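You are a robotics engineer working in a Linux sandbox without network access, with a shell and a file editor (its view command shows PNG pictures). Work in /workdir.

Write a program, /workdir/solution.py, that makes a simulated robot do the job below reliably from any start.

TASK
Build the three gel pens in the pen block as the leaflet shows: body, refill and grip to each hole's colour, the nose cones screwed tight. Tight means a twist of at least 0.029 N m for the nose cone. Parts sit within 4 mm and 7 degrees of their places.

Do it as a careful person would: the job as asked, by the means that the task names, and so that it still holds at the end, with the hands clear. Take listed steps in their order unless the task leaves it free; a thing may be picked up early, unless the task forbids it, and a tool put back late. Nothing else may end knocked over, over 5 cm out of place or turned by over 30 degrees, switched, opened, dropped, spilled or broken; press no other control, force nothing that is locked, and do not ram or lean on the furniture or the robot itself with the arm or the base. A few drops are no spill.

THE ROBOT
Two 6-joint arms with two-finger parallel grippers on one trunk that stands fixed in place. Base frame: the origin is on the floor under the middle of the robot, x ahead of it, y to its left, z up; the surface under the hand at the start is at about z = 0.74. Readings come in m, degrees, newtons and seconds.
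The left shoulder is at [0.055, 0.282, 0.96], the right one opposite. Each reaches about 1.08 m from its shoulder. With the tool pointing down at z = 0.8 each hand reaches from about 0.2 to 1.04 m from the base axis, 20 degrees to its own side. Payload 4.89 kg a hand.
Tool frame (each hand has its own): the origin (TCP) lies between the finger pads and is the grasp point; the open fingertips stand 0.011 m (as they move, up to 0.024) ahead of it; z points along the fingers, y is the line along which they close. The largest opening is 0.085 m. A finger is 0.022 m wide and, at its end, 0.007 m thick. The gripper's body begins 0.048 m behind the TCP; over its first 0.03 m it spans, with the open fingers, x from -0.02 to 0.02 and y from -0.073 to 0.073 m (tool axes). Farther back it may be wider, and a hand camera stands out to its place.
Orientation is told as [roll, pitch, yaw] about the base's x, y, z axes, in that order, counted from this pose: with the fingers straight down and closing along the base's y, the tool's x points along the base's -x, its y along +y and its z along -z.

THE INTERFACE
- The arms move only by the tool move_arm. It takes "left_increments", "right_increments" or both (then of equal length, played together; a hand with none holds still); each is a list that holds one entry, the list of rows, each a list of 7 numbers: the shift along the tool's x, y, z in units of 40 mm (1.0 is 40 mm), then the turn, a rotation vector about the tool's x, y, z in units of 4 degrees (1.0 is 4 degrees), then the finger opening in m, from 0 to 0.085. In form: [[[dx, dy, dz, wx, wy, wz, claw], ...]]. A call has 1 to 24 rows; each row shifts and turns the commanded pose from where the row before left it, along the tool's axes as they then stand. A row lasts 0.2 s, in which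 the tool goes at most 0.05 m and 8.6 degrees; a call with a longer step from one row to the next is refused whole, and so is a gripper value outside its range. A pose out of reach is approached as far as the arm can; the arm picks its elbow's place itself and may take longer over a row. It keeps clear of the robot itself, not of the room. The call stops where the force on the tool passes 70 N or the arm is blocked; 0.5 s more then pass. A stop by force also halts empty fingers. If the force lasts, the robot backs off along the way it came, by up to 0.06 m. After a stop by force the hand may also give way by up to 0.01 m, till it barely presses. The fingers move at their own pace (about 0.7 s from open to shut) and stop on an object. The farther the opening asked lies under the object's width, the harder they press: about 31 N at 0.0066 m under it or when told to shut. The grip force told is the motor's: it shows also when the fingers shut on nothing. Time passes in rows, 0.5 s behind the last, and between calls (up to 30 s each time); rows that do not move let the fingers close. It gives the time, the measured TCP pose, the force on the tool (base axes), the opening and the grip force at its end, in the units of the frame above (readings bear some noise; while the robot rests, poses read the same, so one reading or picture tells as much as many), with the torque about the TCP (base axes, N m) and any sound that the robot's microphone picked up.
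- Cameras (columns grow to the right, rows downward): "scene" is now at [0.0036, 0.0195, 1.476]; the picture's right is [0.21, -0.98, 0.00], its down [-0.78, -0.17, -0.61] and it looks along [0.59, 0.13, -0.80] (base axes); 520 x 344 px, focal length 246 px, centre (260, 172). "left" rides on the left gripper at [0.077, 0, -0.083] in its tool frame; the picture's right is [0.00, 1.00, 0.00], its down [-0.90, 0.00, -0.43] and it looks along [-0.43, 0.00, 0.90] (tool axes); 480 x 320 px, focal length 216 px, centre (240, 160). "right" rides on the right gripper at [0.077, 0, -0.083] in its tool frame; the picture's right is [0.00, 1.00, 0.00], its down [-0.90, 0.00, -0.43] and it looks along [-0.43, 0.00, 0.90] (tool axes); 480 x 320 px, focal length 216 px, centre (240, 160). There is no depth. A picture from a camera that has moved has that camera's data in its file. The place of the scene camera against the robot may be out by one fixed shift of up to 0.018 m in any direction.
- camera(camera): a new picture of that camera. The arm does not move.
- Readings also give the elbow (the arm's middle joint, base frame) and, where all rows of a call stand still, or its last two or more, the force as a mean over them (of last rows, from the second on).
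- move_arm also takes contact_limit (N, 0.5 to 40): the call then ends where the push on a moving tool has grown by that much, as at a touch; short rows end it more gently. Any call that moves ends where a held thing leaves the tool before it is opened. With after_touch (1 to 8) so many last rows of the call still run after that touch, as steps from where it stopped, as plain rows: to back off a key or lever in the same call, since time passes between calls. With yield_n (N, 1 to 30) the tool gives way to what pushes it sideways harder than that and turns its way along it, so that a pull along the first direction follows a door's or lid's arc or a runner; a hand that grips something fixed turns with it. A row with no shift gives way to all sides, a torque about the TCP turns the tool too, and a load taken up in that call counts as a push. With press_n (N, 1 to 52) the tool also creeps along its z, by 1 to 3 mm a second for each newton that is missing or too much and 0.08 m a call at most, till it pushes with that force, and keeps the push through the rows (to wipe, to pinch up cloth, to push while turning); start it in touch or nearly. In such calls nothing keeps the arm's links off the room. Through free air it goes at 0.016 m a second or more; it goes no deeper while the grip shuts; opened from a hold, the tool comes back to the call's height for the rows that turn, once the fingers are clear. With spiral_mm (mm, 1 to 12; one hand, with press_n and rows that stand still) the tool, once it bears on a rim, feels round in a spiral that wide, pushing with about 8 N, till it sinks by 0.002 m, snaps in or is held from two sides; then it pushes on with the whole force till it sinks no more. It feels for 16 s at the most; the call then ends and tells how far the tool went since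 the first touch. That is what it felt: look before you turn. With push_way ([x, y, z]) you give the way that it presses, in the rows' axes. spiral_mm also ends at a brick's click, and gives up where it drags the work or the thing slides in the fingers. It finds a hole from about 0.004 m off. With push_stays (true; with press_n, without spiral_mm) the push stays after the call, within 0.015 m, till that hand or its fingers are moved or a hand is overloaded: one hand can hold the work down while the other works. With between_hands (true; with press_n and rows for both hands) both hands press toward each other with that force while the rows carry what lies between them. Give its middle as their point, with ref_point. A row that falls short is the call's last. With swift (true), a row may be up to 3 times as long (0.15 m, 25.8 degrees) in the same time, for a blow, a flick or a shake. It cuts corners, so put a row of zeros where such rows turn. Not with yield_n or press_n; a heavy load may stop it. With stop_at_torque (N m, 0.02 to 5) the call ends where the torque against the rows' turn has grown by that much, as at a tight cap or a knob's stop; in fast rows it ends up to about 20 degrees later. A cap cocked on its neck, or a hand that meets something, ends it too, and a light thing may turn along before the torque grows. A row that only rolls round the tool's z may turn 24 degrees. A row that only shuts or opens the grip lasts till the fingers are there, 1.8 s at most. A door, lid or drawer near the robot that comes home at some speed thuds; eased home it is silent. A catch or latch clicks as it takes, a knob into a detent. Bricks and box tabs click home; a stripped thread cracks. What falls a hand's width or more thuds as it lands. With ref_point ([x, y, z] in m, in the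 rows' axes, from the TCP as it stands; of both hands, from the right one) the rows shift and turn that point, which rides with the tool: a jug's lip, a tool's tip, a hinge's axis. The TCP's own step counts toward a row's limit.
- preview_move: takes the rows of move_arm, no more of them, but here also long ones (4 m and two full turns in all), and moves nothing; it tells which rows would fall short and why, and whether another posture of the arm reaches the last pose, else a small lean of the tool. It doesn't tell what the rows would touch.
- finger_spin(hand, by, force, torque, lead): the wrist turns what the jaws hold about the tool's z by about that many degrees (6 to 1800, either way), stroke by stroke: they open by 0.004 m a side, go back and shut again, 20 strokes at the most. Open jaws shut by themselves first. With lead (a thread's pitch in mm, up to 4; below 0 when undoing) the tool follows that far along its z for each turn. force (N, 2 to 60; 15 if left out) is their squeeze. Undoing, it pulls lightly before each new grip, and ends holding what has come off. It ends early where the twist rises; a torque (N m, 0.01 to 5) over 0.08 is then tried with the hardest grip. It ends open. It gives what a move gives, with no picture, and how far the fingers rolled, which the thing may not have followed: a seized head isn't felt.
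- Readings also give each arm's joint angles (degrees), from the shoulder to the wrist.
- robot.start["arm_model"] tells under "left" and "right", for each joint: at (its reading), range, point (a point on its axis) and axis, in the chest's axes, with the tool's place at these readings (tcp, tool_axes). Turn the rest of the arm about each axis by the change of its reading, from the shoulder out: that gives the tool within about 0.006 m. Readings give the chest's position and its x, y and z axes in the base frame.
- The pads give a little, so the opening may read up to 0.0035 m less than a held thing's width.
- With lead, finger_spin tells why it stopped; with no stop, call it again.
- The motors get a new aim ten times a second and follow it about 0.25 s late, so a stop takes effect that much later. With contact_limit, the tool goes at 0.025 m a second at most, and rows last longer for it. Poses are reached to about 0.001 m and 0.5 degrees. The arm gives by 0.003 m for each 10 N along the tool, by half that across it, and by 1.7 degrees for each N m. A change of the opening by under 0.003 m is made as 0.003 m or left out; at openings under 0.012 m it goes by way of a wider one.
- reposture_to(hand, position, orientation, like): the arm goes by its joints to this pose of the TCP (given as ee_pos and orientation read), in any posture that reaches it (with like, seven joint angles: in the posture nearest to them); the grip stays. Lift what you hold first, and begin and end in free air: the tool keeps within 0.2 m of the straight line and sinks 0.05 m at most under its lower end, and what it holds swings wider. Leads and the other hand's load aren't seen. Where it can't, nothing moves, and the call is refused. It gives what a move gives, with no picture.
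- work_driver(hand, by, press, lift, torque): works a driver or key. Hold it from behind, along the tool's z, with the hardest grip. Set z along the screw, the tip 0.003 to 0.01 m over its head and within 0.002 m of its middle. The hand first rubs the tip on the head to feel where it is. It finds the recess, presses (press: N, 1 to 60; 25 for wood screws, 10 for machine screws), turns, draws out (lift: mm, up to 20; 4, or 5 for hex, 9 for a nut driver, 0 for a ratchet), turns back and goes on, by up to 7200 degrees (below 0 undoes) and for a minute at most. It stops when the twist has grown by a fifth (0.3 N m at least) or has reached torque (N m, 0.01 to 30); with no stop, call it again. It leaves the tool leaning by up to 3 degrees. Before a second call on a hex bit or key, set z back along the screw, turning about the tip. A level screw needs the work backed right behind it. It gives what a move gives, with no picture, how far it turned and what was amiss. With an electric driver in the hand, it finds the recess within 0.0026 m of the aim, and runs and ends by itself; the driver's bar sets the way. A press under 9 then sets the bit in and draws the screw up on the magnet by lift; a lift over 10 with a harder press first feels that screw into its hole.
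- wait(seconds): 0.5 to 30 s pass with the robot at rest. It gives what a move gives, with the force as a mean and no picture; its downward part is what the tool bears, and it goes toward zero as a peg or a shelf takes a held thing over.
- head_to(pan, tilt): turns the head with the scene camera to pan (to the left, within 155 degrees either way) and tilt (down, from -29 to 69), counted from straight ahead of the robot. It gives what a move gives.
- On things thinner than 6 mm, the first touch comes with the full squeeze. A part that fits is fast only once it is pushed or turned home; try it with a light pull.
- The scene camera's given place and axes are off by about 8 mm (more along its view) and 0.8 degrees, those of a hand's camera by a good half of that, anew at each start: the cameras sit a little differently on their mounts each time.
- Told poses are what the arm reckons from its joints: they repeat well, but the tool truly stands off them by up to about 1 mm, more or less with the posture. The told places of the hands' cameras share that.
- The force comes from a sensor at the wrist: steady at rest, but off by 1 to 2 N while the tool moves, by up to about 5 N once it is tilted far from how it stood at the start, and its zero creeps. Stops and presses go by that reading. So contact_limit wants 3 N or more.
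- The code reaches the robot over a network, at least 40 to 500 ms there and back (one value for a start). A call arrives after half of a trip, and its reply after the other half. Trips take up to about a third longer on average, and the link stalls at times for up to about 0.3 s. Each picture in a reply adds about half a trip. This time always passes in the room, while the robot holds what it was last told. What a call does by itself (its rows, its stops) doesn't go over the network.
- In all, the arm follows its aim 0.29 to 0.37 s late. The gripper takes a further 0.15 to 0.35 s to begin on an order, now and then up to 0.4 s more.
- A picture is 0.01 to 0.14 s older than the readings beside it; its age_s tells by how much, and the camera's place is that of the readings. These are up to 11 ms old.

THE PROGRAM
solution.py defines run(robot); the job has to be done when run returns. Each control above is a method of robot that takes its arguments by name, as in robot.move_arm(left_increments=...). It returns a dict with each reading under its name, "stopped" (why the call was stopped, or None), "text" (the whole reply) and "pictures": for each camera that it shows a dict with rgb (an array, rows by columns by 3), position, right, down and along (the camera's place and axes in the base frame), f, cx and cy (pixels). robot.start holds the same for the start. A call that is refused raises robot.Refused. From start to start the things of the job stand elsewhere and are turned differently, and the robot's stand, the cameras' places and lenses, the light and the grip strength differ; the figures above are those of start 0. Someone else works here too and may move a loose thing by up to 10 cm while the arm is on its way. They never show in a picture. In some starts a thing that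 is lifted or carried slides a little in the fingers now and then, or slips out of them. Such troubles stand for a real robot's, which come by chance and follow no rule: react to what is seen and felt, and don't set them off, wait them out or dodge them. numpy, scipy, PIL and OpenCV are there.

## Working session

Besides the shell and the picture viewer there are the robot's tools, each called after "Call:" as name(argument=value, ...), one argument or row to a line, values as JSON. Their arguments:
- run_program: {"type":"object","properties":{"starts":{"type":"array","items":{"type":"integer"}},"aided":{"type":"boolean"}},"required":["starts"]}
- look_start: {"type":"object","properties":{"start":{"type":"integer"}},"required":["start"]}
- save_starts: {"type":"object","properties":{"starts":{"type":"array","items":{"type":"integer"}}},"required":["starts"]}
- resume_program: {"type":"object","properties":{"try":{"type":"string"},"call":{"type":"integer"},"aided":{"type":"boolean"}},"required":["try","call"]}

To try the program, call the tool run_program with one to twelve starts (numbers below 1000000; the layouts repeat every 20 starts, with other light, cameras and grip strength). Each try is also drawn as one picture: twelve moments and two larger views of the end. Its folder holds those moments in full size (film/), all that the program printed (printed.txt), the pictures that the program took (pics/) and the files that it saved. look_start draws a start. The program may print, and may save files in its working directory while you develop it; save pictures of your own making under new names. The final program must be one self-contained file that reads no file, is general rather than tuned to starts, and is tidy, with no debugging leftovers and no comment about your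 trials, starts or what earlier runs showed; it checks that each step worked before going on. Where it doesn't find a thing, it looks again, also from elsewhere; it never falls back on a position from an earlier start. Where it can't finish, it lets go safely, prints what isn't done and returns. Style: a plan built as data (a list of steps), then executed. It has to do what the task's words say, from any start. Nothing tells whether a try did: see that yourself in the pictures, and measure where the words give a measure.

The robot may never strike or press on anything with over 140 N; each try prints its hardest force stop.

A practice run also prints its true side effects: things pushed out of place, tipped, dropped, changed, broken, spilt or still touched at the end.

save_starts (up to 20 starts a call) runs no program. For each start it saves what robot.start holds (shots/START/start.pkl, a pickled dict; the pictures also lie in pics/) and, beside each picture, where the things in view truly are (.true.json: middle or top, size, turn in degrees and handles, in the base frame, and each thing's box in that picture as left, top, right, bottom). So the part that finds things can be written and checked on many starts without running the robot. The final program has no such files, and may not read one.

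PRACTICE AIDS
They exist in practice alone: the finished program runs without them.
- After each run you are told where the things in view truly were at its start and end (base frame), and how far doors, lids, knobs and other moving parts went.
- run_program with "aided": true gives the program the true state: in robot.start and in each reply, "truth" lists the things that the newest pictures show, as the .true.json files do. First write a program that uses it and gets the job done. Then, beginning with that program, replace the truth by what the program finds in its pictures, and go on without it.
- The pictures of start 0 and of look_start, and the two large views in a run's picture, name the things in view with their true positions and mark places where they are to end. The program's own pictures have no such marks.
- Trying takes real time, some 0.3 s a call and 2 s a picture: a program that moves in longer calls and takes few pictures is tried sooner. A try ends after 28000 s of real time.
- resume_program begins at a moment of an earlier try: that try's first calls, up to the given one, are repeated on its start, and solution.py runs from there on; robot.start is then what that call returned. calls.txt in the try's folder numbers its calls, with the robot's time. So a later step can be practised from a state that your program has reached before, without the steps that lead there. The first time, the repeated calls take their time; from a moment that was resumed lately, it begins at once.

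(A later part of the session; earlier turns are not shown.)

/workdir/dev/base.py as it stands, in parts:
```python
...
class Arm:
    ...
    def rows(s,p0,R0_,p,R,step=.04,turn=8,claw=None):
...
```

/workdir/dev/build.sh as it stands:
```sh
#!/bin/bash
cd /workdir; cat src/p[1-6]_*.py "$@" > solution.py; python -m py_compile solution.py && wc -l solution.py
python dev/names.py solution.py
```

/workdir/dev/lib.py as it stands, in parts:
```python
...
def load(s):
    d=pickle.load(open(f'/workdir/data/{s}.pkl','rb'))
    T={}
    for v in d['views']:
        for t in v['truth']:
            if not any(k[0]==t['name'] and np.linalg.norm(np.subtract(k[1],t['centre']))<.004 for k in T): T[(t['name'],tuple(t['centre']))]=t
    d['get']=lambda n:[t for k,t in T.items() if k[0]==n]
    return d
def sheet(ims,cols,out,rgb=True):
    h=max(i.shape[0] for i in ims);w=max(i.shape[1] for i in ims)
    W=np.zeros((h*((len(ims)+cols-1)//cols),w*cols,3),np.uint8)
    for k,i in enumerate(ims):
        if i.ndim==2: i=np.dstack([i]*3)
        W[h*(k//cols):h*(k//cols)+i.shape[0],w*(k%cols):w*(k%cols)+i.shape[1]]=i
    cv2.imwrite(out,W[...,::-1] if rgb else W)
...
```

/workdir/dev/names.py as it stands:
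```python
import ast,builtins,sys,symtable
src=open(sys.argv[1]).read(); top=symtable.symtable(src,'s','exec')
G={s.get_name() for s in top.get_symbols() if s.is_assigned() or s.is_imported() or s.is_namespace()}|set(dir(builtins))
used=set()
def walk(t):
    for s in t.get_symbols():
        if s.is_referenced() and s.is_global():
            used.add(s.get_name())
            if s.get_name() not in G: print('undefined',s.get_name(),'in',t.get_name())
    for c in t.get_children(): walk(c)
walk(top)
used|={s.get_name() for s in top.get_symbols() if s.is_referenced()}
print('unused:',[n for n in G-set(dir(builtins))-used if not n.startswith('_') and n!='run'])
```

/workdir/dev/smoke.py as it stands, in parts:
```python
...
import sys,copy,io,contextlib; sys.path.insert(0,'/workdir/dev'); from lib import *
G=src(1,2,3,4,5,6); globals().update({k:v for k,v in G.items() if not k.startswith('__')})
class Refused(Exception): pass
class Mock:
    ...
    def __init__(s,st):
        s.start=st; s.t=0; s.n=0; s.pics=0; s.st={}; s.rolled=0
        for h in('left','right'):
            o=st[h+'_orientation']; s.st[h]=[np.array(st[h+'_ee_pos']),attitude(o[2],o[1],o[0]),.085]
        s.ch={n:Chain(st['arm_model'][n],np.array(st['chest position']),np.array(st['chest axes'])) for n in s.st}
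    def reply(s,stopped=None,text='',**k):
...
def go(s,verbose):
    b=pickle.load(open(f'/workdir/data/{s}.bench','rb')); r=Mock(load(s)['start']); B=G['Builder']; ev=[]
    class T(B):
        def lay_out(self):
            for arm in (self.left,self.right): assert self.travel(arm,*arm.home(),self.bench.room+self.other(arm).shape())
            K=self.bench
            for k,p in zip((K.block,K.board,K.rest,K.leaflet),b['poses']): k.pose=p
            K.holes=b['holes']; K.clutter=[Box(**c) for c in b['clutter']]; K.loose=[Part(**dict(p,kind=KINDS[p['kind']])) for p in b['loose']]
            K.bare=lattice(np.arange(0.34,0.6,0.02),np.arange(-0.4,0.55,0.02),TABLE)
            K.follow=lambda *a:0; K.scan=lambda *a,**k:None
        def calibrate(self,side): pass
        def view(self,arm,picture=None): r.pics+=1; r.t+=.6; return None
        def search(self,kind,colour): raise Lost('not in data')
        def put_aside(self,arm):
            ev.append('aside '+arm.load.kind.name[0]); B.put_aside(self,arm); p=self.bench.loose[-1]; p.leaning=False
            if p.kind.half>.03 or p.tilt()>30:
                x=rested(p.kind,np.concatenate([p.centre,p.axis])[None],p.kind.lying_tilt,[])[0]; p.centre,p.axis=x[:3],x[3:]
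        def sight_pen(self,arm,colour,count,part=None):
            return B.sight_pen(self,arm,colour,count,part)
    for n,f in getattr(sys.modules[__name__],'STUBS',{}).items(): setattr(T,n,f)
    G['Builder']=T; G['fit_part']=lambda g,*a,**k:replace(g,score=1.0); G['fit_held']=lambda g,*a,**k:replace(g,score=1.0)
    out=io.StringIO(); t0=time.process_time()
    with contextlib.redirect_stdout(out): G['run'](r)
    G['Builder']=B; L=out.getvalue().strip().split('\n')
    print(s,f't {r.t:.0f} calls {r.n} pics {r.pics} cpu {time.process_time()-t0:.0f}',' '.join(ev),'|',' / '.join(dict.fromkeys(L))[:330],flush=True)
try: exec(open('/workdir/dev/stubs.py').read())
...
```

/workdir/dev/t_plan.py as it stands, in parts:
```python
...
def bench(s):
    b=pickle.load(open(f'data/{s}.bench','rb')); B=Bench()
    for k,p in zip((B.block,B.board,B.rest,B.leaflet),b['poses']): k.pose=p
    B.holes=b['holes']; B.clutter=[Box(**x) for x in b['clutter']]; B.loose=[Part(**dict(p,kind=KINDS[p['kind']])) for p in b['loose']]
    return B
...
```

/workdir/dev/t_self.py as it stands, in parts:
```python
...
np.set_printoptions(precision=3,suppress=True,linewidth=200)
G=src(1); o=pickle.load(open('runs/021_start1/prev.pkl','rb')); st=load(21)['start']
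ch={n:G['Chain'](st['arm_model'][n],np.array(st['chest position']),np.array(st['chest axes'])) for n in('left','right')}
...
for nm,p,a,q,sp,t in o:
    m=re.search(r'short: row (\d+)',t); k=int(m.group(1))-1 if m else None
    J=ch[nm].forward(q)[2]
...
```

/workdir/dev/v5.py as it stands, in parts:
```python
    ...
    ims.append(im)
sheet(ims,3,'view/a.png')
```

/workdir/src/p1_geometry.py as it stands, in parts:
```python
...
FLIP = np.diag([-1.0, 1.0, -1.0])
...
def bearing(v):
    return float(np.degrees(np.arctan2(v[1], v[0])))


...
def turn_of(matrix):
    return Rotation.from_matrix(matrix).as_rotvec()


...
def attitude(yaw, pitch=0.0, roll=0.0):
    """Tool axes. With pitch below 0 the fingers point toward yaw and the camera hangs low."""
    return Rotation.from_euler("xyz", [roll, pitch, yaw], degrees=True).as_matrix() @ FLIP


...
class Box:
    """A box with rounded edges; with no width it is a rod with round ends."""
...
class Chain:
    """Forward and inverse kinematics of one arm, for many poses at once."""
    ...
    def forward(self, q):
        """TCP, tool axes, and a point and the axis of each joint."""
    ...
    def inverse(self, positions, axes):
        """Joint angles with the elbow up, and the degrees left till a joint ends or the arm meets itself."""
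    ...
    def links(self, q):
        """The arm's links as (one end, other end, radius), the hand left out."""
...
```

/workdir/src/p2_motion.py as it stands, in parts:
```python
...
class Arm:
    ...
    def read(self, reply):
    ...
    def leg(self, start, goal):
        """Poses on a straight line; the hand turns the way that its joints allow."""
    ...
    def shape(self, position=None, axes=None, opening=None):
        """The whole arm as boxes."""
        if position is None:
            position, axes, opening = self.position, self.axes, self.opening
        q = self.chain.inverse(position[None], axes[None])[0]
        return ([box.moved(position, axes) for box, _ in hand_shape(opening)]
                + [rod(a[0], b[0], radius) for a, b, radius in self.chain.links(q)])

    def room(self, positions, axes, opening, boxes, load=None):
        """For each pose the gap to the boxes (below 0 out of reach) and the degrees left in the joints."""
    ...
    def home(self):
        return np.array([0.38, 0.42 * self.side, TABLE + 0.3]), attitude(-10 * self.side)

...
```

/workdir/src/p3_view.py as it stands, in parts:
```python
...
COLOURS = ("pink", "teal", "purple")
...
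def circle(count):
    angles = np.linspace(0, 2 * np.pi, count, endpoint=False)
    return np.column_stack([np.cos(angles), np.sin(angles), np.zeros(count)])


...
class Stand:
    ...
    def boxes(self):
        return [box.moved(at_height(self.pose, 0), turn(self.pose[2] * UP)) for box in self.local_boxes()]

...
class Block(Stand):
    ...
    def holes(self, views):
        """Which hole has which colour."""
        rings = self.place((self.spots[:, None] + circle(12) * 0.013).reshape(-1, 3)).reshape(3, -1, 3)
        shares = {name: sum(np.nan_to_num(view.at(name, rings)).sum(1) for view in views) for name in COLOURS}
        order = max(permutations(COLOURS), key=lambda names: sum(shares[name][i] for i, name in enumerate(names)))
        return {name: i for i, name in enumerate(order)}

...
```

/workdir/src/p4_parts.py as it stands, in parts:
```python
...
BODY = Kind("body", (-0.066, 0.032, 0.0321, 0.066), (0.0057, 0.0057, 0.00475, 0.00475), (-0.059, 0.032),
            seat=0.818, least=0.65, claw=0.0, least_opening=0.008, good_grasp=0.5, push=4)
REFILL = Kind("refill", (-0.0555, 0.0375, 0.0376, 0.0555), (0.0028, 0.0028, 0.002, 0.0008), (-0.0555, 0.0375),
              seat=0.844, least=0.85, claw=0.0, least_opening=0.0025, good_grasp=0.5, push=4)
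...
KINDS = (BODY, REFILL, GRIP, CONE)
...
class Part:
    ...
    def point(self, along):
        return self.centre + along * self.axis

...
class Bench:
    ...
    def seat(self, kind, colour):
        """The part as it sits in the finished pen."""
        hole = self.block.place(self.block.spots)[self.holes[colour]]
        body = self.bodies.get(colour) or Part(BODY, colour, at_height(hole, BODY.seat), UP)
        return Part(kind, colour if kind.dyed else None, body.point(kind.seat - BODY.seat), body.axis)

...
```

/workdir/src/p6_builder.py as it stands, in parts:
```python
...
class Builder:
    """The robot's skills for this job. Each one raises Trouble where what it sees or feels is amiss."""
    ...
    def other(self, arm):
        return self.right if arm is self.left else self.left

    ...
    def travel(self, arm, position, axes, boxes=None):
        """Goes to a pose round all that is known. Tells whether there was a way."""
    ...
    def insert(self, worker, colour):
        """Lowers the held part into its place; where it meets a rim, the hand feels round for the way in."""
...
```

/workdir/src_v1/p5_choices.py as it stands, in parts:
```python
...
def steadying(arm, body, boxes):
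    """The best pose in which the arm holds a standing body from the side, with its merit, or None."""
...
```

```bash
cd /workdir; python - <<'E'
s=open('dev/smoke.py').read()
s=s.replace("G=src(1,2,3,4,5,6); globals()","import os,types\nG=src(1,2,3,4,5,6)\nG['fit_part']=lambda g,*a,**k:G['replace'](g,score=1.0); G['fit_held']=lambda g,*a,**k:G['replace'](g,score=1.0)\nexec(open('/workdir/dev/debug.py').read(),G)\nglobals()")
s=s.replace("r.t+=.6; return None","r.t+=.6; return types.SimpleNamespace(meta=0)")
s=s.replace("; G['fit_part']=lambda g,*a,**k:replace(g,score=1.0); G['fit_held']=lambda g,*a,**k:replace(g,score=1.0)\n","; os.makedirs(f'/tmp/smoke/{s}',exist_ok=True); os.chdir(f'/tmp/smoke/{s}')\n")
s=s.replace("L=out.getvalue().strip().split('\\n')","L=[l.split('] ')[-1] for l in open('log.txt').read().strip().split('\\n') if '!!!' in l or not (l.startswith('[') or l.startswith('put ') or l.startswith('screw '))]")
open('dev/smoke.py','w').write(s)
E
export OMP_NUM_THREADS=1 OPENBLAS_NUM_THREADS=1; (python dev/smoke.py 21 & python dev/smoke.py 20; wait); grep -v -E "pen n|held moved|picked|inserted" /tmp/smoke/21/log.txt | cut -c1-170 | sed -n 16,80p
```

```text
[73 p0 238s] == mount ['body', 'purple'] cpu 15
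[79 p0 262s]  located purple body [500.5 381.8 766.1] tilt 90 hd -63 sc 0.94 
[79 p0 262s]  pick left at [497.6 387.7 781.3] merit 2.90 open 20 lean 60 down 30 roll 0 load [13.2  0.   9.9]
[95 p0 318s]   insert left at [498.6  98.6 861.5] seat [513.8  98.6 752. ] deepest 752.0
[105 p0 344s] == mount ['refill', 'pink'] cpu 23
[111 p0 367s]  located pink refill [ 595.4 -125.7  808.5] tilt 1 hd 150 sc 1.32 
[111 p0 367s]  pick right at [ 595.1 -125.6  832.9] merit 3.18 open 15 lean 0 down 1 roll 0 load [-0.   0.  24.4]
[130 p0 415s]   hold left merit 1.69 op 0.0115 F [0. 0. 0.]
[130 p0 415s]   insert right at [576.3 189.2 978.9] seat [576.3 189.2 788.5] deepest 828.5
[141 p0 437s] == mount ['refill', 'teal'] cpu 46
[147 p0 456s]  located teal refill [589.9 -35.8 808.4] tilt 1 hd -168 sc 1.22 
[147 p0 456s]   team None
[147 p0 456s]  pick right at [589.9 -35.8 828.9] merit 3.22 open 15 lean -0 down 0 roll 0 load [ 0.   0.  20.4]
[154 p0 476s]  put aside
[154 p0 476s] !!! mount refill teal: there is no place to put the refill down
put in the teal refill: there is no place to put the refill down
[154 p0 476s] == clear_hands [] cpu 76
[154 p0 476s]  put aside
[154 p0 476s] !!! mount refill teal: there is no place to put the refill down
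[154 p0 476s] == mount ['refill', 'teal'] cpu 76
[154 p0 476s] !!! mount refill teal: not in data
put in the teal refill: not in data
[154 p0 476s] == clear_hands [] cpu 76
[154 p0 476s]  put aside
[154 p0 476s] !!! mount refill teal: there is no place to put the refill down
[154 p0 476s] == mount ['refill', 'purple'] cpu 76
[160 p0 495s]  located purple refill [592.5 -80.6 808.4] tilt 0 hd 160 sc 1.29 
[160 p0 495s]  pick right at [592.3 -80.6 832.8] merit 3.18 open 15 lean 0 down 0 roll 0 load [-0.   0.  24.4]
Trying again: the refill cannot be lined up
Trying again: the refill cannot be lined up
[215 p0 643s] !!! mount refill purple: there is no clear way to the pen for the helping hand
put in the purple refill: there is no clear way to the pen for the helping hand
[215 p0 643s] == clear_hands [] cpu 103
[218 p0 651s]  put aside
[218 p0 651s] !!! mount refill purple: there is no place to put the refill down
[218 p0 651s] == mount ['refill', 'purple'] cpu 103
[218 p0 651s] !!! mount refill purple: not in data
put in the purple refill: not in data
[218 p0 651s] == clear_hands [] cpu 103
[218 p0 651s]  put aside
[218 p0 651s] !!! mount refill purple: there is no place to put the refill down
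[218 p0 651s] == mount ['grip', 'pink'] cpu 103
[230 p0 683s]  located pink grip [628.5 -85.1 754. ] tilt 0 hd 0 sc 1.40 
[230 p0 683s]  pick right at [628.5 -85.1 771.5] merit 3.18 open 22 lean 0 down 0 roll 0 load [-0.   0.  17.5]
Trying again: there is no clear way to the pen for the helping hand
[263 p0 767s]   hold left merit 1.22 op 0.0115 F [0. 0. 0.]
[263 p0 767s]   insert right at [576.3 189.2 945.5] seat [576.3 189.2 850. ] deepest 850.0
[274 p0 788s]   confirm pink grip [576.3 189.2 864. ] tilt 0 hd 0 sc 1.00 
[274 p0 788s] == mount ['nose cone', 'pink'] cpu 143
[287 p0 837s]  located  nose cone [496.8 -17.  758. ] tilt 121 hd 165 sc 0.48 L 
[287 p0 837s]  pick right at [497.3 -17.1 778.4] merit 3.02 open 35 lean 180 down 0 roll 0 load [ 0.   0.5 20.4]
[294 p0 855s]  put aside
[307 p0 894s]  located  nose cone [340.  -20.  745.2] tilt 103 hd -135 sc 0.48 
[307 p0 894s]   team ('right', 1.47)
[307 p0 894s]  pick right at [338.4 -21.6 768.5] merit 1.47 open 22 lean 60 down 43 roll 0 load [14.2  0.  18.6]
[327 p0 948s]   hold left merit 1.59 op 0.0115 F [0. 0. 0.]
[327 p0 948s]   insert right at [587.9 169.1 922. ] seat [576.3 189.2 878. ] deepest 881.0
[338 p0 971s]   confirm  nose cone [576.3 189.2 889. ] tilt 0 hd 0 sc 1.00 
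[338 p0 971s] == screw ['pink'] cpu 151
[346 p0 991s]   hold left merit 1.69 op 0.0115 F [0. 0. 0.]
[362 p0 1115s]   tighten 0.060
[369 p0 1129s]   confirm  nose cone [576.3 189.2 889. ] tilt 0 hd 0 sc 1.00 
[369 p0 1129s] == clear_hands [] cpu 154
Not done: put in the teal refill; put in the purple refill; put on the teal grip; put on the purple grip; put a nose cone on the teal pen; screw the teal pen's nose cone Traceback (most recent call last):
  File "/workdir/dev/smoke.py", line 60, in <module>
    for s in map(int,sys.argv[1:]): go(s,0)
                                    ~~^^^^^
  File "/workdir/dev/smoke.py", line 55, in go
    with contextlib.redirect_stdout(out): G['run'](r)
                                          ~~~~~~~~^^^
  File "<string>", line 87, in run
AttributeError: Can't get local object 'go.<locals>.T.lay_out.<locals>.<lambda>'
Traceback (most recent call last):
  File "/workdir/dev/smoke.py", line 60, in <module>
    for s in map(int,sys.argv[1:]): go(s,0)
                                    ~~^^^^^
  File "/workdir/dev/smoke.py", line 55, in go
    with contextlib.redirect_stdout(out): G['run'](r)
                                          ~~~~~~~~^^^
  File "<string>", line 87, in run
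AttributeError: Can't get local object 'go.<locals>.T.lay_out.<locals>.<lambda>'
```

```bash
cd /workdir; sed -i 's/^exec(open(.\/workdir\/dev\/debug.py.).read(),G)$/exec(open("\/workdir\/dev\/debug.py").read(),G); G["_pk"]=types.SimpleNamespace(dump=lambda *a:0)/' dev/smoke.py; cat > dev/t_hold.py <<'E'
import sys; sys.path.insert(0,'/workdir/dev'); from lib import *
G=src(1,2,3,4,5,6); globals().update({k:v for k,v in G.items() if not k.startswith('__')})
np.set_printoptions(precision=3,suppress=True,linewidth=200)
class R: pass
def setup(s):
    r=R(); r.start=load(s)['start']; b=Builder(r); d=pickle.load(open(f'/workdir/data/{s}.bench','rb')); B=b.bench
    for k,p in zip((B.block,B.board,B.rest,B.leaflet),d['poses']): k.pose=p
    B.holes=d['holes']; B.clutter=[Box(**x) for x in d['clutter']]; B.loose=[Part(**dict(p,kind=KINDS[p['kind']])) for p in d['loose'] if p['kind']>0]
    for c in COLOURS: B.built[c]=[BODY,REFILL]
    return b
if __name__=='__main__':
  for s in map(int,sys.argv[1:]):
    b=setup(s); B=b.bench; line=f'{s} blk {B.block.pose[:2]} {np.degrees(B.block.pose[2])%180:3.0f}'
    for c in sorted(COLOURS,key=lambda c:B.seat(BODY,c).centre[0]):
        line+=' |'
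        for arm in (b.left,b.right):
            h=steadying(arm,B.seat(BODY,c),B.boxes(None,c))
            if h is None: line+=f' {arm.name[0]} None        '
            else:
                e=Rotation.from_matrix(h[1]@FLIP).as_euler('xyz',degrees=True); line+=f' {arm.name[0]} {bearing(h[1][:,2]):4.0f} {e[1]:3.0f} {h[2]:.1f}'
    print(line,flush=True)
E
export OMP_NUM_THREADS=1 OPENBLAS_NUM_THREADS=1; python dev/t_hold.py $(seq 20 29) > /tmp/a & python dev/t_hold.py $(seq 30 39) >/tmp/b; wait; cat /tmp/a /tmp/b
```

```text
20 blk [0.489 0.162]  68 | l  120  60 1.7 r   75 -60 1.8 | l None         r None         | l -120  75 2.0 r None        
21 blk [0.545 0.144]  55 | l    0 -60 1.5 r   30 -60 2.0 | l None         r None         | l -120  60 1.9 r None        
22 blk [0.529 0.193] 117 | l -135  75 2.0 r None         | l -150  60 1.6 r None         | l   15 -60 0.9 r   45 -60 2.0
23 blk [0.587 0.152]   5 | l   15 -60 1.4 r   45 -60 2.0 | l  -90  60 0.9 r   90 -60 0.9 | l -105  60 1.6 r  120  60 1.2
24 blk [0.584 0.187]   2 | l   15 -60 1.4 r   45 -60 2.0 | l  -90  60 1.0 r   90 -60 1.3 | l -120  60 1.9 r  120  60 1.3
25 blk [0.535 0.168] 132 | l -120  75 2.0 r   45 -60 1.6 | l -135  75 1.7 r   45 -60 1.6 | l -150  60 1.7 r   60 -60 1.9
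26 blk [0.59  0.144]  76 | l    0 -60 1.8 r   30 -60 2.0 | l  -15 -60 1.4 r None         | l -120  60 1.9 r None        
27 blk [0.647 0.174]  48 | l    0 -60 1.7 r   30 -60 2.0 | l  -45 -60 1.6 r  135  60 0.7 | l -120  60 1.9 r None        
28 blk [0.61  0.132]  49 | l    0 -60 1.8 r   30 -60 2.0 | l  -45 -60 1.4 r None         | l -120  60 1.9 r None        
29 blk [0.607 0.14 ]  12 | l    0 -60 1.5 r   45 -60 2.0 | l  105 -60 1.0 r  105 -60 0.9 | l -105  60 1.6 r  135  60 1.4
30 blk [0.511 0.121] 128 | l -120  60 1.9 r   45 -60 1.5 | l -135  60 1.4 r   45 -60 1.5 | l   75 -60 0.4 r   45 -60 1.9
31 blk [0.589 0.068]  10 | l    0 -60 1.8 r   30 -60 1.9 | l  105 -60 1.0 r  105  60 0.8 | l -135  60 1.9 r  105  60 1.1
32 blk [0.535 0.13 ]   2 | l    0 -60 1.2 r   45 -60 1.9 | l  -90  60 1.0 r   90 -60 1.2 | l -105  60 1.5 r  120  60 1.4
33 blk [0.616 0.128]   4 | l    0 -60 1.6 r   30 -60 2.0 | l  -90  60 0.9 r None         | l -105  60 1.5 r  120  60 1.4
34 blk [0.622 0.259] 138 | l -120  75 2.0 r   45 -60 1.7 | l -120  60 1.2 r   45 -60 1.6 | l  120 -60 1.3 r   45 -60 1.6
35 blk [0.515 0.142]  96 | l -135  60 2.0 r None         | l    0 -60 1.1 r None         | l    0 -60 1.3 r   30 -60 2.0
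36 blk [0.516 0.165] 178 | l  -90  60 1.2 r   60 -60 2.0 | l  -90  60 1.0 r   90 -60 1.3 | l  135  60 1.7 r  135  60 1.6
37 blk [0.515 0.295]  11 | l  -75  75 1.1 r   75 -60 2.0 | l  -75  60 1.1 r None         | l -105  60 1.9 r  135  60 1.4
38 blk [0.561 0.223] 140 | l -120  75 2.0 r   45 -60 1.4 | l -135  75 1.6 r   45 -60 1.6 | l -120  75 1.4 r   45 -60 1.6
39 blk [0.529 0.139]  97 | l -135  60 2.0 r None         | l    0 -60 1.1 r None         | l    0 -60 1.4 r   30 -60 2.0
```

```bash
cd /workdir; cat > dev/t_hold2.py <<'E'
import sys; sys.path.insert(0,'/workdir/dev'); from t_hold import *
b=setup(int(sys.argv[1])); B=b.bench; c=[k for k,v in B.holes.items() if v==1][0]; body=B.seat(BODY,c); boxes=B.boxes(None,c)
names=['table','trunk','wall','wall']+['block']+['board']*len(B.board.boxes())+['rest']*len(B.rest.boxes())+['leaf']*3+['cloth']*len(B.clutter)+['pen']*4+['loose']*99
for arm in (b.left,b.right):
  for pitch in (-75,-60,-45,45,60,75):
    line=f'{arm.name[0]} {pitch:3d}'
    for d in range(-75,0,15) if arm is b.left else range(-15,60,15):
        ax=attitude(d+180*(pitch>0),pitch)[None]; w=[]
        for back in (0,.06):
            p=body.point(.003)-ax@(0,0,.012)-back*ax[:,:,2]; q,sp=arm.chain.inverse(p,ax)
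            g=[arm.room(p,ax,.03,[x])[0][0] for x in boxes]; w.append((min(g),sp[0],names[np.argmin(g)],q[0]))
        g,sp,n,q=min(w,key=lambda x:x[0]); line+=f' | {d:4d} '+(f'{g*1000:4.0f} {n:5s} {sp:3.0f}     ' if g>-1 else str(np.degrees(q[2:]).round().astype(int)).ljust(19))
    print(line)
E
python dev/t_hold2.py 20; python dev/t_hold2.py 21
```

```text
l -75 |  -75 [ 145  170   15 -102] |  -60 [145 244  20 -49]   |  -45 [145 274  36 -21]   |  -30 [144 284  61  -8]   |  -15 [141 281  91   0]  
l -60 |  -75  -10 pen     7      |  -60 [157 194  31 -76]   |  -45 [151 245  47 -32]   |  -30 [160 265  61 -18]   |  -15 [156 261  91   1]  
l -45 |  -75  -14 pen    10      |  -60 [151 176  48 -66]   |  -45 [156 200  56 -42]   |  -30 [156 215  71 -20]   |  -15 [153 218  91   1]  
l  45 |  -75  -14 pen    10      |  -60 [151 176  48 114]   |  -45 [156 200  56 138]   |  -30 [156 215  71 160]   |  -15 [ 147  223   91 -179]
l  60 |  -75  -10 pen     7      |  -60 [157 194  31 104]   |  -45 [151 245  47 148]   |  -30 [160 265  61 162]   |  -15 [ 147  256   91 -180]
l  75 |  -75 [145 170  15  78]   |  -60 [145 244  20 131]   |  -45 [145 274  36 159]   |  -30 [144 284  61 172]   |  -15 [ 141  281   91 -180]
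r -75 |  -15 [ 86 188 160  48]   |    0 [ 91 216 147  24]   |   15  -40 trunk  12      |   30  -36 table  33      |   45  -37 table  28     
r -60 |  -15 [ 91 168 147  62]   |    0  -50 trunk   5      |   15  -30 trunk  19      |   30  -10 pen    39      |   45  -16 pen    39     
r -45 |  -15  -41 trunk  12      |    0  -37 trunk  18      |   15  -24 trunk  29      |   30  -14 pen    43      |   45  -16 pen    40     
r  45 |  -15  -41 trunk  12      |    0  -37 trunk  18      |   15  -24 trunk  25      |   30  -14 pen     7      |   45 [112 198  88 178]  
r  60 |  -15 [  91  168  147 -118] |    0  -50 trunk   5      |   15  -30 trunk  19      |   30  -10 pen     4      |   45 [113 223  87 178]  
r  75 |  -15 [  86  188  160 -132] |    0 [  91  216  147 -156] |   15  -40 trunk   9      |   30 [ 106  240  109 -175] |   45 [110 245  87 179]  
l -75 |  -75 [135 186  15 -83]   |  -60 [146 225  17 -60]   |  -45  -31 table  10      |  -30 [136 271  65  -7]   |  -15 [143 279  92   0]  
l -60 |  -75  -14 pen    10      |  -60   -5 pen    13      |  -45 [151 233  45 -36]   |  -30 [151 249  65 -15]   |  -15   -1 pen    13     
l -45 |  -75  -13 pen    20      |  -60  -10 pen    15      |  -45    1 pen    12      |  -30    5 pen    12      |  -15   -5 pen    14     
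l  45 |  -75  -13 pen    20      |  -60  -10 pen    15      |  -45    1 pen    12      |  -30    5 pen    10      |  -15 [ 138  216   91 -179]
l  60 |  -75  -14 pen    10      |  -60   -5 pen    13      |  -45 [151 233  45 144]   |  -30 [151 249  65 165]   |  -15 [ 139  245   91 -179]
l  75 |  -75 [135 186  15  97]   |  -60 [146 225  17 120]   |  -45  -31 table  10      |  -30 [136 271  65 173]   |  -15 [ 134  269   91 -180]
r -75 |  -15 [ 83 196 157  39]   |    0 [ 95 218 146  23]   |   15  -35 table  22      |   30  -37 table  34      |   45  -37 table  31     
r -60 |  -15 [ 89 174 144  54]   |    0  -27 trunk   9      |   15  -11 pen    27      |   30  -14 pen    44      |   45  -15 pen    42     
r -45 |  -15  -22 trunk  13      |    0  -12 trunk  21      |   15  -14 pen    34      |   30  -14 pen    46      |   45  -25 pen    44     
r  45 |  -15  -22 trunk  13      |    0  -12 trunk  21      |   15  -14 pen    18      |   30  -14 pen     3      |   45 [108 196  84 174]  
r  60 |  -15 [  89  174  144 -126] |    0  -27 trunk   9      |   15  -11 pen    13      |   30 [ 108  218  101 -174] |   45 [110 220  82 176]  
r  75 |  -15 [  83  196  157 -141] |    0 [  95  218  146 -157] |   15  -35 table   5      |   30 [ 104  239  103 -176] |   45 [107 242  81 178]  
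```

```bash
cd /workdir; cat > dev/e16.py <<'E'

import pickle
_inv = Chain.inverse
def inv(self, p, a):
    q = _inv(self, p, a)[0]
    spare = np.minimum(q - self.limits[:, 0], self.limits[:, 1] - q)
    spare[:, 2] = np.minimum(spare[:, 2], q[:, 2] - np.radians(14)); spare[:, 4] = np.minimum(q[:, 4], np.pi - q[:, 4]) - np.radians(12)
    return q, np.degrees(spare.min(1))
def run(robot):
    b = Builder(robot); rng = np.random.default_rng(1); out = []
    for arm in (b.left, b.right):
        b.travel(arm, *arm.home(), b.bench.room + b.other(arm).shape())
    for arm, N in ((b.left, 420), (b.right, 280)):
        n = 0
        while n < N:
            tgt = np.array([rng.uniform(.3, .66), rng.uniform(-.05, .5) if arm is b.left else rng.uniform(-.3, .3), rng.uniform(.82, .95)])
            A = attitude(rng.uniform(-180, 180), rng.choice([-1, 1]) * rng.uniform(35, 80))
            if _inv(arm.chain, tgt[None], A[None])[1][0] > 8 and arm.room(tgt[None], A[None], .03, b.bench.room[1:2])[0][0] > .02: continue
            Chain.inverse = inv
            pts, ax = arm.leg((arm.aim, arm.aim_axes), (tgt, A)); q, spare = arm.chain.inverse(pts, ax)
            bad = spare.min() < 0 or np.abs(np.diff(q, axis=0)).max() > np.radians(25) or arm.room(tgt[None], A[None], .03, b.bench.room[:1])[0][0] < 0
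            Chain.inverse = _inv
            if bad: continue
            idx = np.unique(np.linspace(0, len(pts) - 1, 24).round().astype(int)); p0, r0 = arm.aim, arm.aim_axes; rows = []
            for p, r in zip(pts[idx], ax[idx]):
                rows.append([*map(float, r0.T @ (p - p0) / .04), *map(float, np.degrees(turn_of(r0.T @ r)) / 4), .085]); p0, r0 = p, r
            try: t = robot.preview_move(**{arm.name + '_increments': [rows]})['text']
            except robot.Refused as e: t = 'REF ' + str(e)
            out.append((arm.name, pts[idx], ax[idx], q[idx], spare[idx], t)); n += 1
    pickle.dump(out, open('prev.pkl', 'wb'))
E
dev/build.sh dev/e16.py
```

```text
1837 solution.py
unused: []
```

Call:
run_program(
  starts=[1],
  aided=true,
)

```text
start 1: the program ran to its end; ended at 382 s after 702 calls; force stops 0; side effects: none; picture: runs/023_start1/film.png
truly, at the start (base frame, m): pen block middle [0.545, 0.144, 0.761], turned -125.0 degrees; gel pen body middle [0.541, 0.402, 0.766], turned -153.0 degrees; gel refill middle [0.596, -0.126, 0.808], turned 94.0 degrees; pen grip middle [0.629, -0.085, 0.754], turned 114.0 degrees; gel pen body middle [0.582, 0.422, 0.766], turned -153.0 degrees; gel refill middle [0.591, -0.036, 0.808], turned 94.0 degrees; pen grip middle [0.529, -0.138, 0.764], turned 141.0 degrees; gel pen body middle [0.501, 0.382, 0.766], turned -153.0 degrees; gel refill middle [0.593, -0.081, 0.808], turned 94.0 degrees; pen grip middle [0.564, -0.089, 0.764], turned 124.0 degrees; nose cone middle [0.562, -0.132, 0.755], turned -15.0 degrees; nose cone middle [0.537, -0.024, 0.755], turned -25.0 degrees; nose cone middle [0.497, -0.017, 0.755], turned -105.0 degrees; gel pen leaflet middle [0.771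, 0.131, 0.873], turned -93.0 degrees; pen rest middle [0.541, 0.402, 0.752], turned -63.0 degrees; pen parts board middle [0.543, -0.084, 0.76], turned -86.0 degrees
truly, at the end (base frame, m): pen block middle [0.545, 0.144, 0.761], turned -125.0 degrees; gel pen body middle [0.541, 0.402, 0.766], turned -153.0 degrees; gel refill middle [0.596, -0.126, 0.808], turned 94.0 degrees; pen grip middle [0.629, -0.085, 0.754], turned 114.0 degrees; gel pen body middle [0.582, 0.422, 0.766], turned -153.0 degrees; gel refill middle [0.591, -0.036, 0.808], turned 94.0 degrees; pen grip middle [0.529, -0.138, 0.764], turned 141.0 degrees; gel pen body middle [0.501, 0.382, 0.766], turned -153.0 degrees; gel refill middle [0.593, -0.081, 0.808], turned 94.0 degrees; pen grip middle [0.564, -0.089, 0.764], turned 124.0 degrees; nose cone middle [0.562, -0.132, 0.755], turned -15.0 degrees; nose cone middle [0.537, -0.024, 0.755], turned -25.0 degrees; nose cone middle [0.497, -0.017, 0.755], turned -105.0 degrees; pen rest middle [0.541, 0.402, 0.752], turned -63.0 degrees
```

```bash
cd /workdir; cat > dev/t_self2.py <<'E'
import pickle,re,numpy as np,sys,collections
sys.path.insert(0,'dev'); from lib import *
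np.set_printoptions(precision=2,suppress=True,linewidth=200)
G=src(1); o=pickle.load(open('runs/023_start1/prev.pkl','rb'))+pickle.load(open('runs/021_start1/prev.pkl','rb')); st=load(21)['start']
ch={n:G['Chain'](st['arm_model'][n],np.array(st['chest position']),np.array(st['chest axes'])) for n in('left','right')}
def segd(P,a,b):
    t=np.clip(((P-a)*(b-a)).sum(-1)/((b-a)**2).sum(1),0,1); return np.linalg.norm(P-a-t[...,None]*(b-a),axis=-1)
X=[];Y=[];why=collections.Counter()
for nm,p,a,q,sp,t in o:
    m=re.search(r'short: row (\d+)',t); k=int(m.group(1))-1 if m else len(q)
    w=re.search(r'\(row \d+: ([^;]*);',t); why[w and w.group(1)]+=1
    J=ch[nm].forward(q)[2]; L=ch[nm].links(q); sg=1 if nm=='left' else -1
    F=np.column_stack([np.degrees(q),J[:,3]*(1,sg,1),J[:,4]*(1,sg,1),J[:,5]*(1,sg,1),np.linalg.norm(J[:,5]-ch[nm].base,axis=1),np.linalg.norm(J[:,4]-ch[nm].base,axis=1),segd(p,*L[0][:2]),np.full(len(q),sg)])
    X+=list(F[:k]); Y+=[0]*k
    if m and 'body' in w.group(1): X.append(F[k]); Y.append(1)
X=np.array(X);Y=np.array(Y); print(why); pickle.dump((X,Y),open('/tmp/self.pkl','wb'))
import matplotlib; matplotlib.use('Agg'); import matplotlib.pyplot as plt
f,A=plt.subplots(2,3,figsize=(15,9))
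for ax,(i,j,t) in zip(A.flat,[(3,2,'q4 vs elbow'),(3,4,'q4 vs q5'),(9,10,'j4 xy'),(12,13,'wrist xy'),(15,16,'wrist dist vs j4 dist'),(6,7,'j3 xy')]):
    ax.plot(X[Y==0,i],X[Y==0,j],'.',ms=1,c='gray'); ax.plot(X[(Y==1)&(X[:,-1]>0),i],X[(Y==1)&(X[:,-1]>0),j],'r.',ms=5); ax.plot(X[(Y==1)&(X[:,-1]<0),i],X[(Y==1)&(X[:,-1]<0),j],'b.',ms=5); ax.set_title(t); ax.grid()
plt.tight_layout(); plt.savefig('view/a.png',dpi=85)
E
python dev/t_self2.py
```

```text
Counter({None: 1025, "the arm would meet the robot's body": 81, 'the arm would meet the other arm': 34})Traceback (most recent call last):
  File "/workdir/dev/t_self2.py", line 17, in <module>
    import matplotlib; matplotlib.use('Agg'); import matplotlib.pyplot as plt
    ^^^^^^^^^^^^^^^^^
ModuleNotFoundError: No module named 'matplotlib'
```

```bash
cd /workdir; cat >> dev/lib.py <<'E'
def scatter(sets,title='',W=480,H=380):
    allx=np.concatenate([s[0] for s in sets]); ally=np.concatenate([s[1] for s in sets]); im=np.full((H,W,3),255,np.uint8)
    x0,x1,y0,y1=allx.min(),allx.max(),ally.min(),ally.max()
    fx=lambda x:(40+(x-x0)/(x1-x0+1e-9)*(W-50)); fy=lambda y:(H-22-(y-y0)/(y1-y0+1e-9)*(H-42))
    for lo,hi,hor in((x0,x1,0),(y0,y1,1)):
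        st=min((m*10.**e for e in range(-4,4) for m in(1,2,5) if (hi-lo)/(m*10.**e)<9))
        for v in np.arange(np.ceil(lo/st)*st,hi,st):
            if hor: cv2.line(im,(40,int(fy(v))),(W,int(fy(v))),(225,)*3); cv2.putText(im,f'{v:.3g}',(0,int(fy(v))+4),0,.38,(0,0,0))
            else: cv2.line(im,(int(fx(v)),18),(int(fx(v)),H-20),(225,)*3); cv2.putText(im,f'{v:.3g}',(int(fx(v))-12,H-6),0,.38,(0,0,0))
    for x,y,c,r in sets:
        for a,b in zip(fx(x),fy(y)): cv2.circle(im,(int(a),int(b)),r,c,-1)
    cv2.putText(im,title,(60,13),0,.45,(0,0,0)); return im
E
python - <<'E'
import sys; sys.path.insert(0,'/workdir/dev'); from lib import *
X,Y=pickle.load(open('/tmp/self.pkl','rb')); ims=[]
for i,j,t in [(3,2,'q4 vs elbow'),(3,4,'q4 vs q5'),(9,10,'j4 xy'),(12,13,'wrist xy'),(15,16,'wrist dist vs j4 dist'),(6,7,'j3 xy')]:
    l=(Y==1)&(X[:,-1]>0); r=(Y==1)&(X[:,-1]<0)
    ims.append(scatter([(X[Y==0,i],X[Y==0,j],(150,150,150),0),(X[l,i],X[l,j],(255,0,0),2),(X[r,i],X[r,j],(0,0,255),2)],t))
sheet(ims,3,'/workdir/view/a.png')
E
```

```text
(no output)
```

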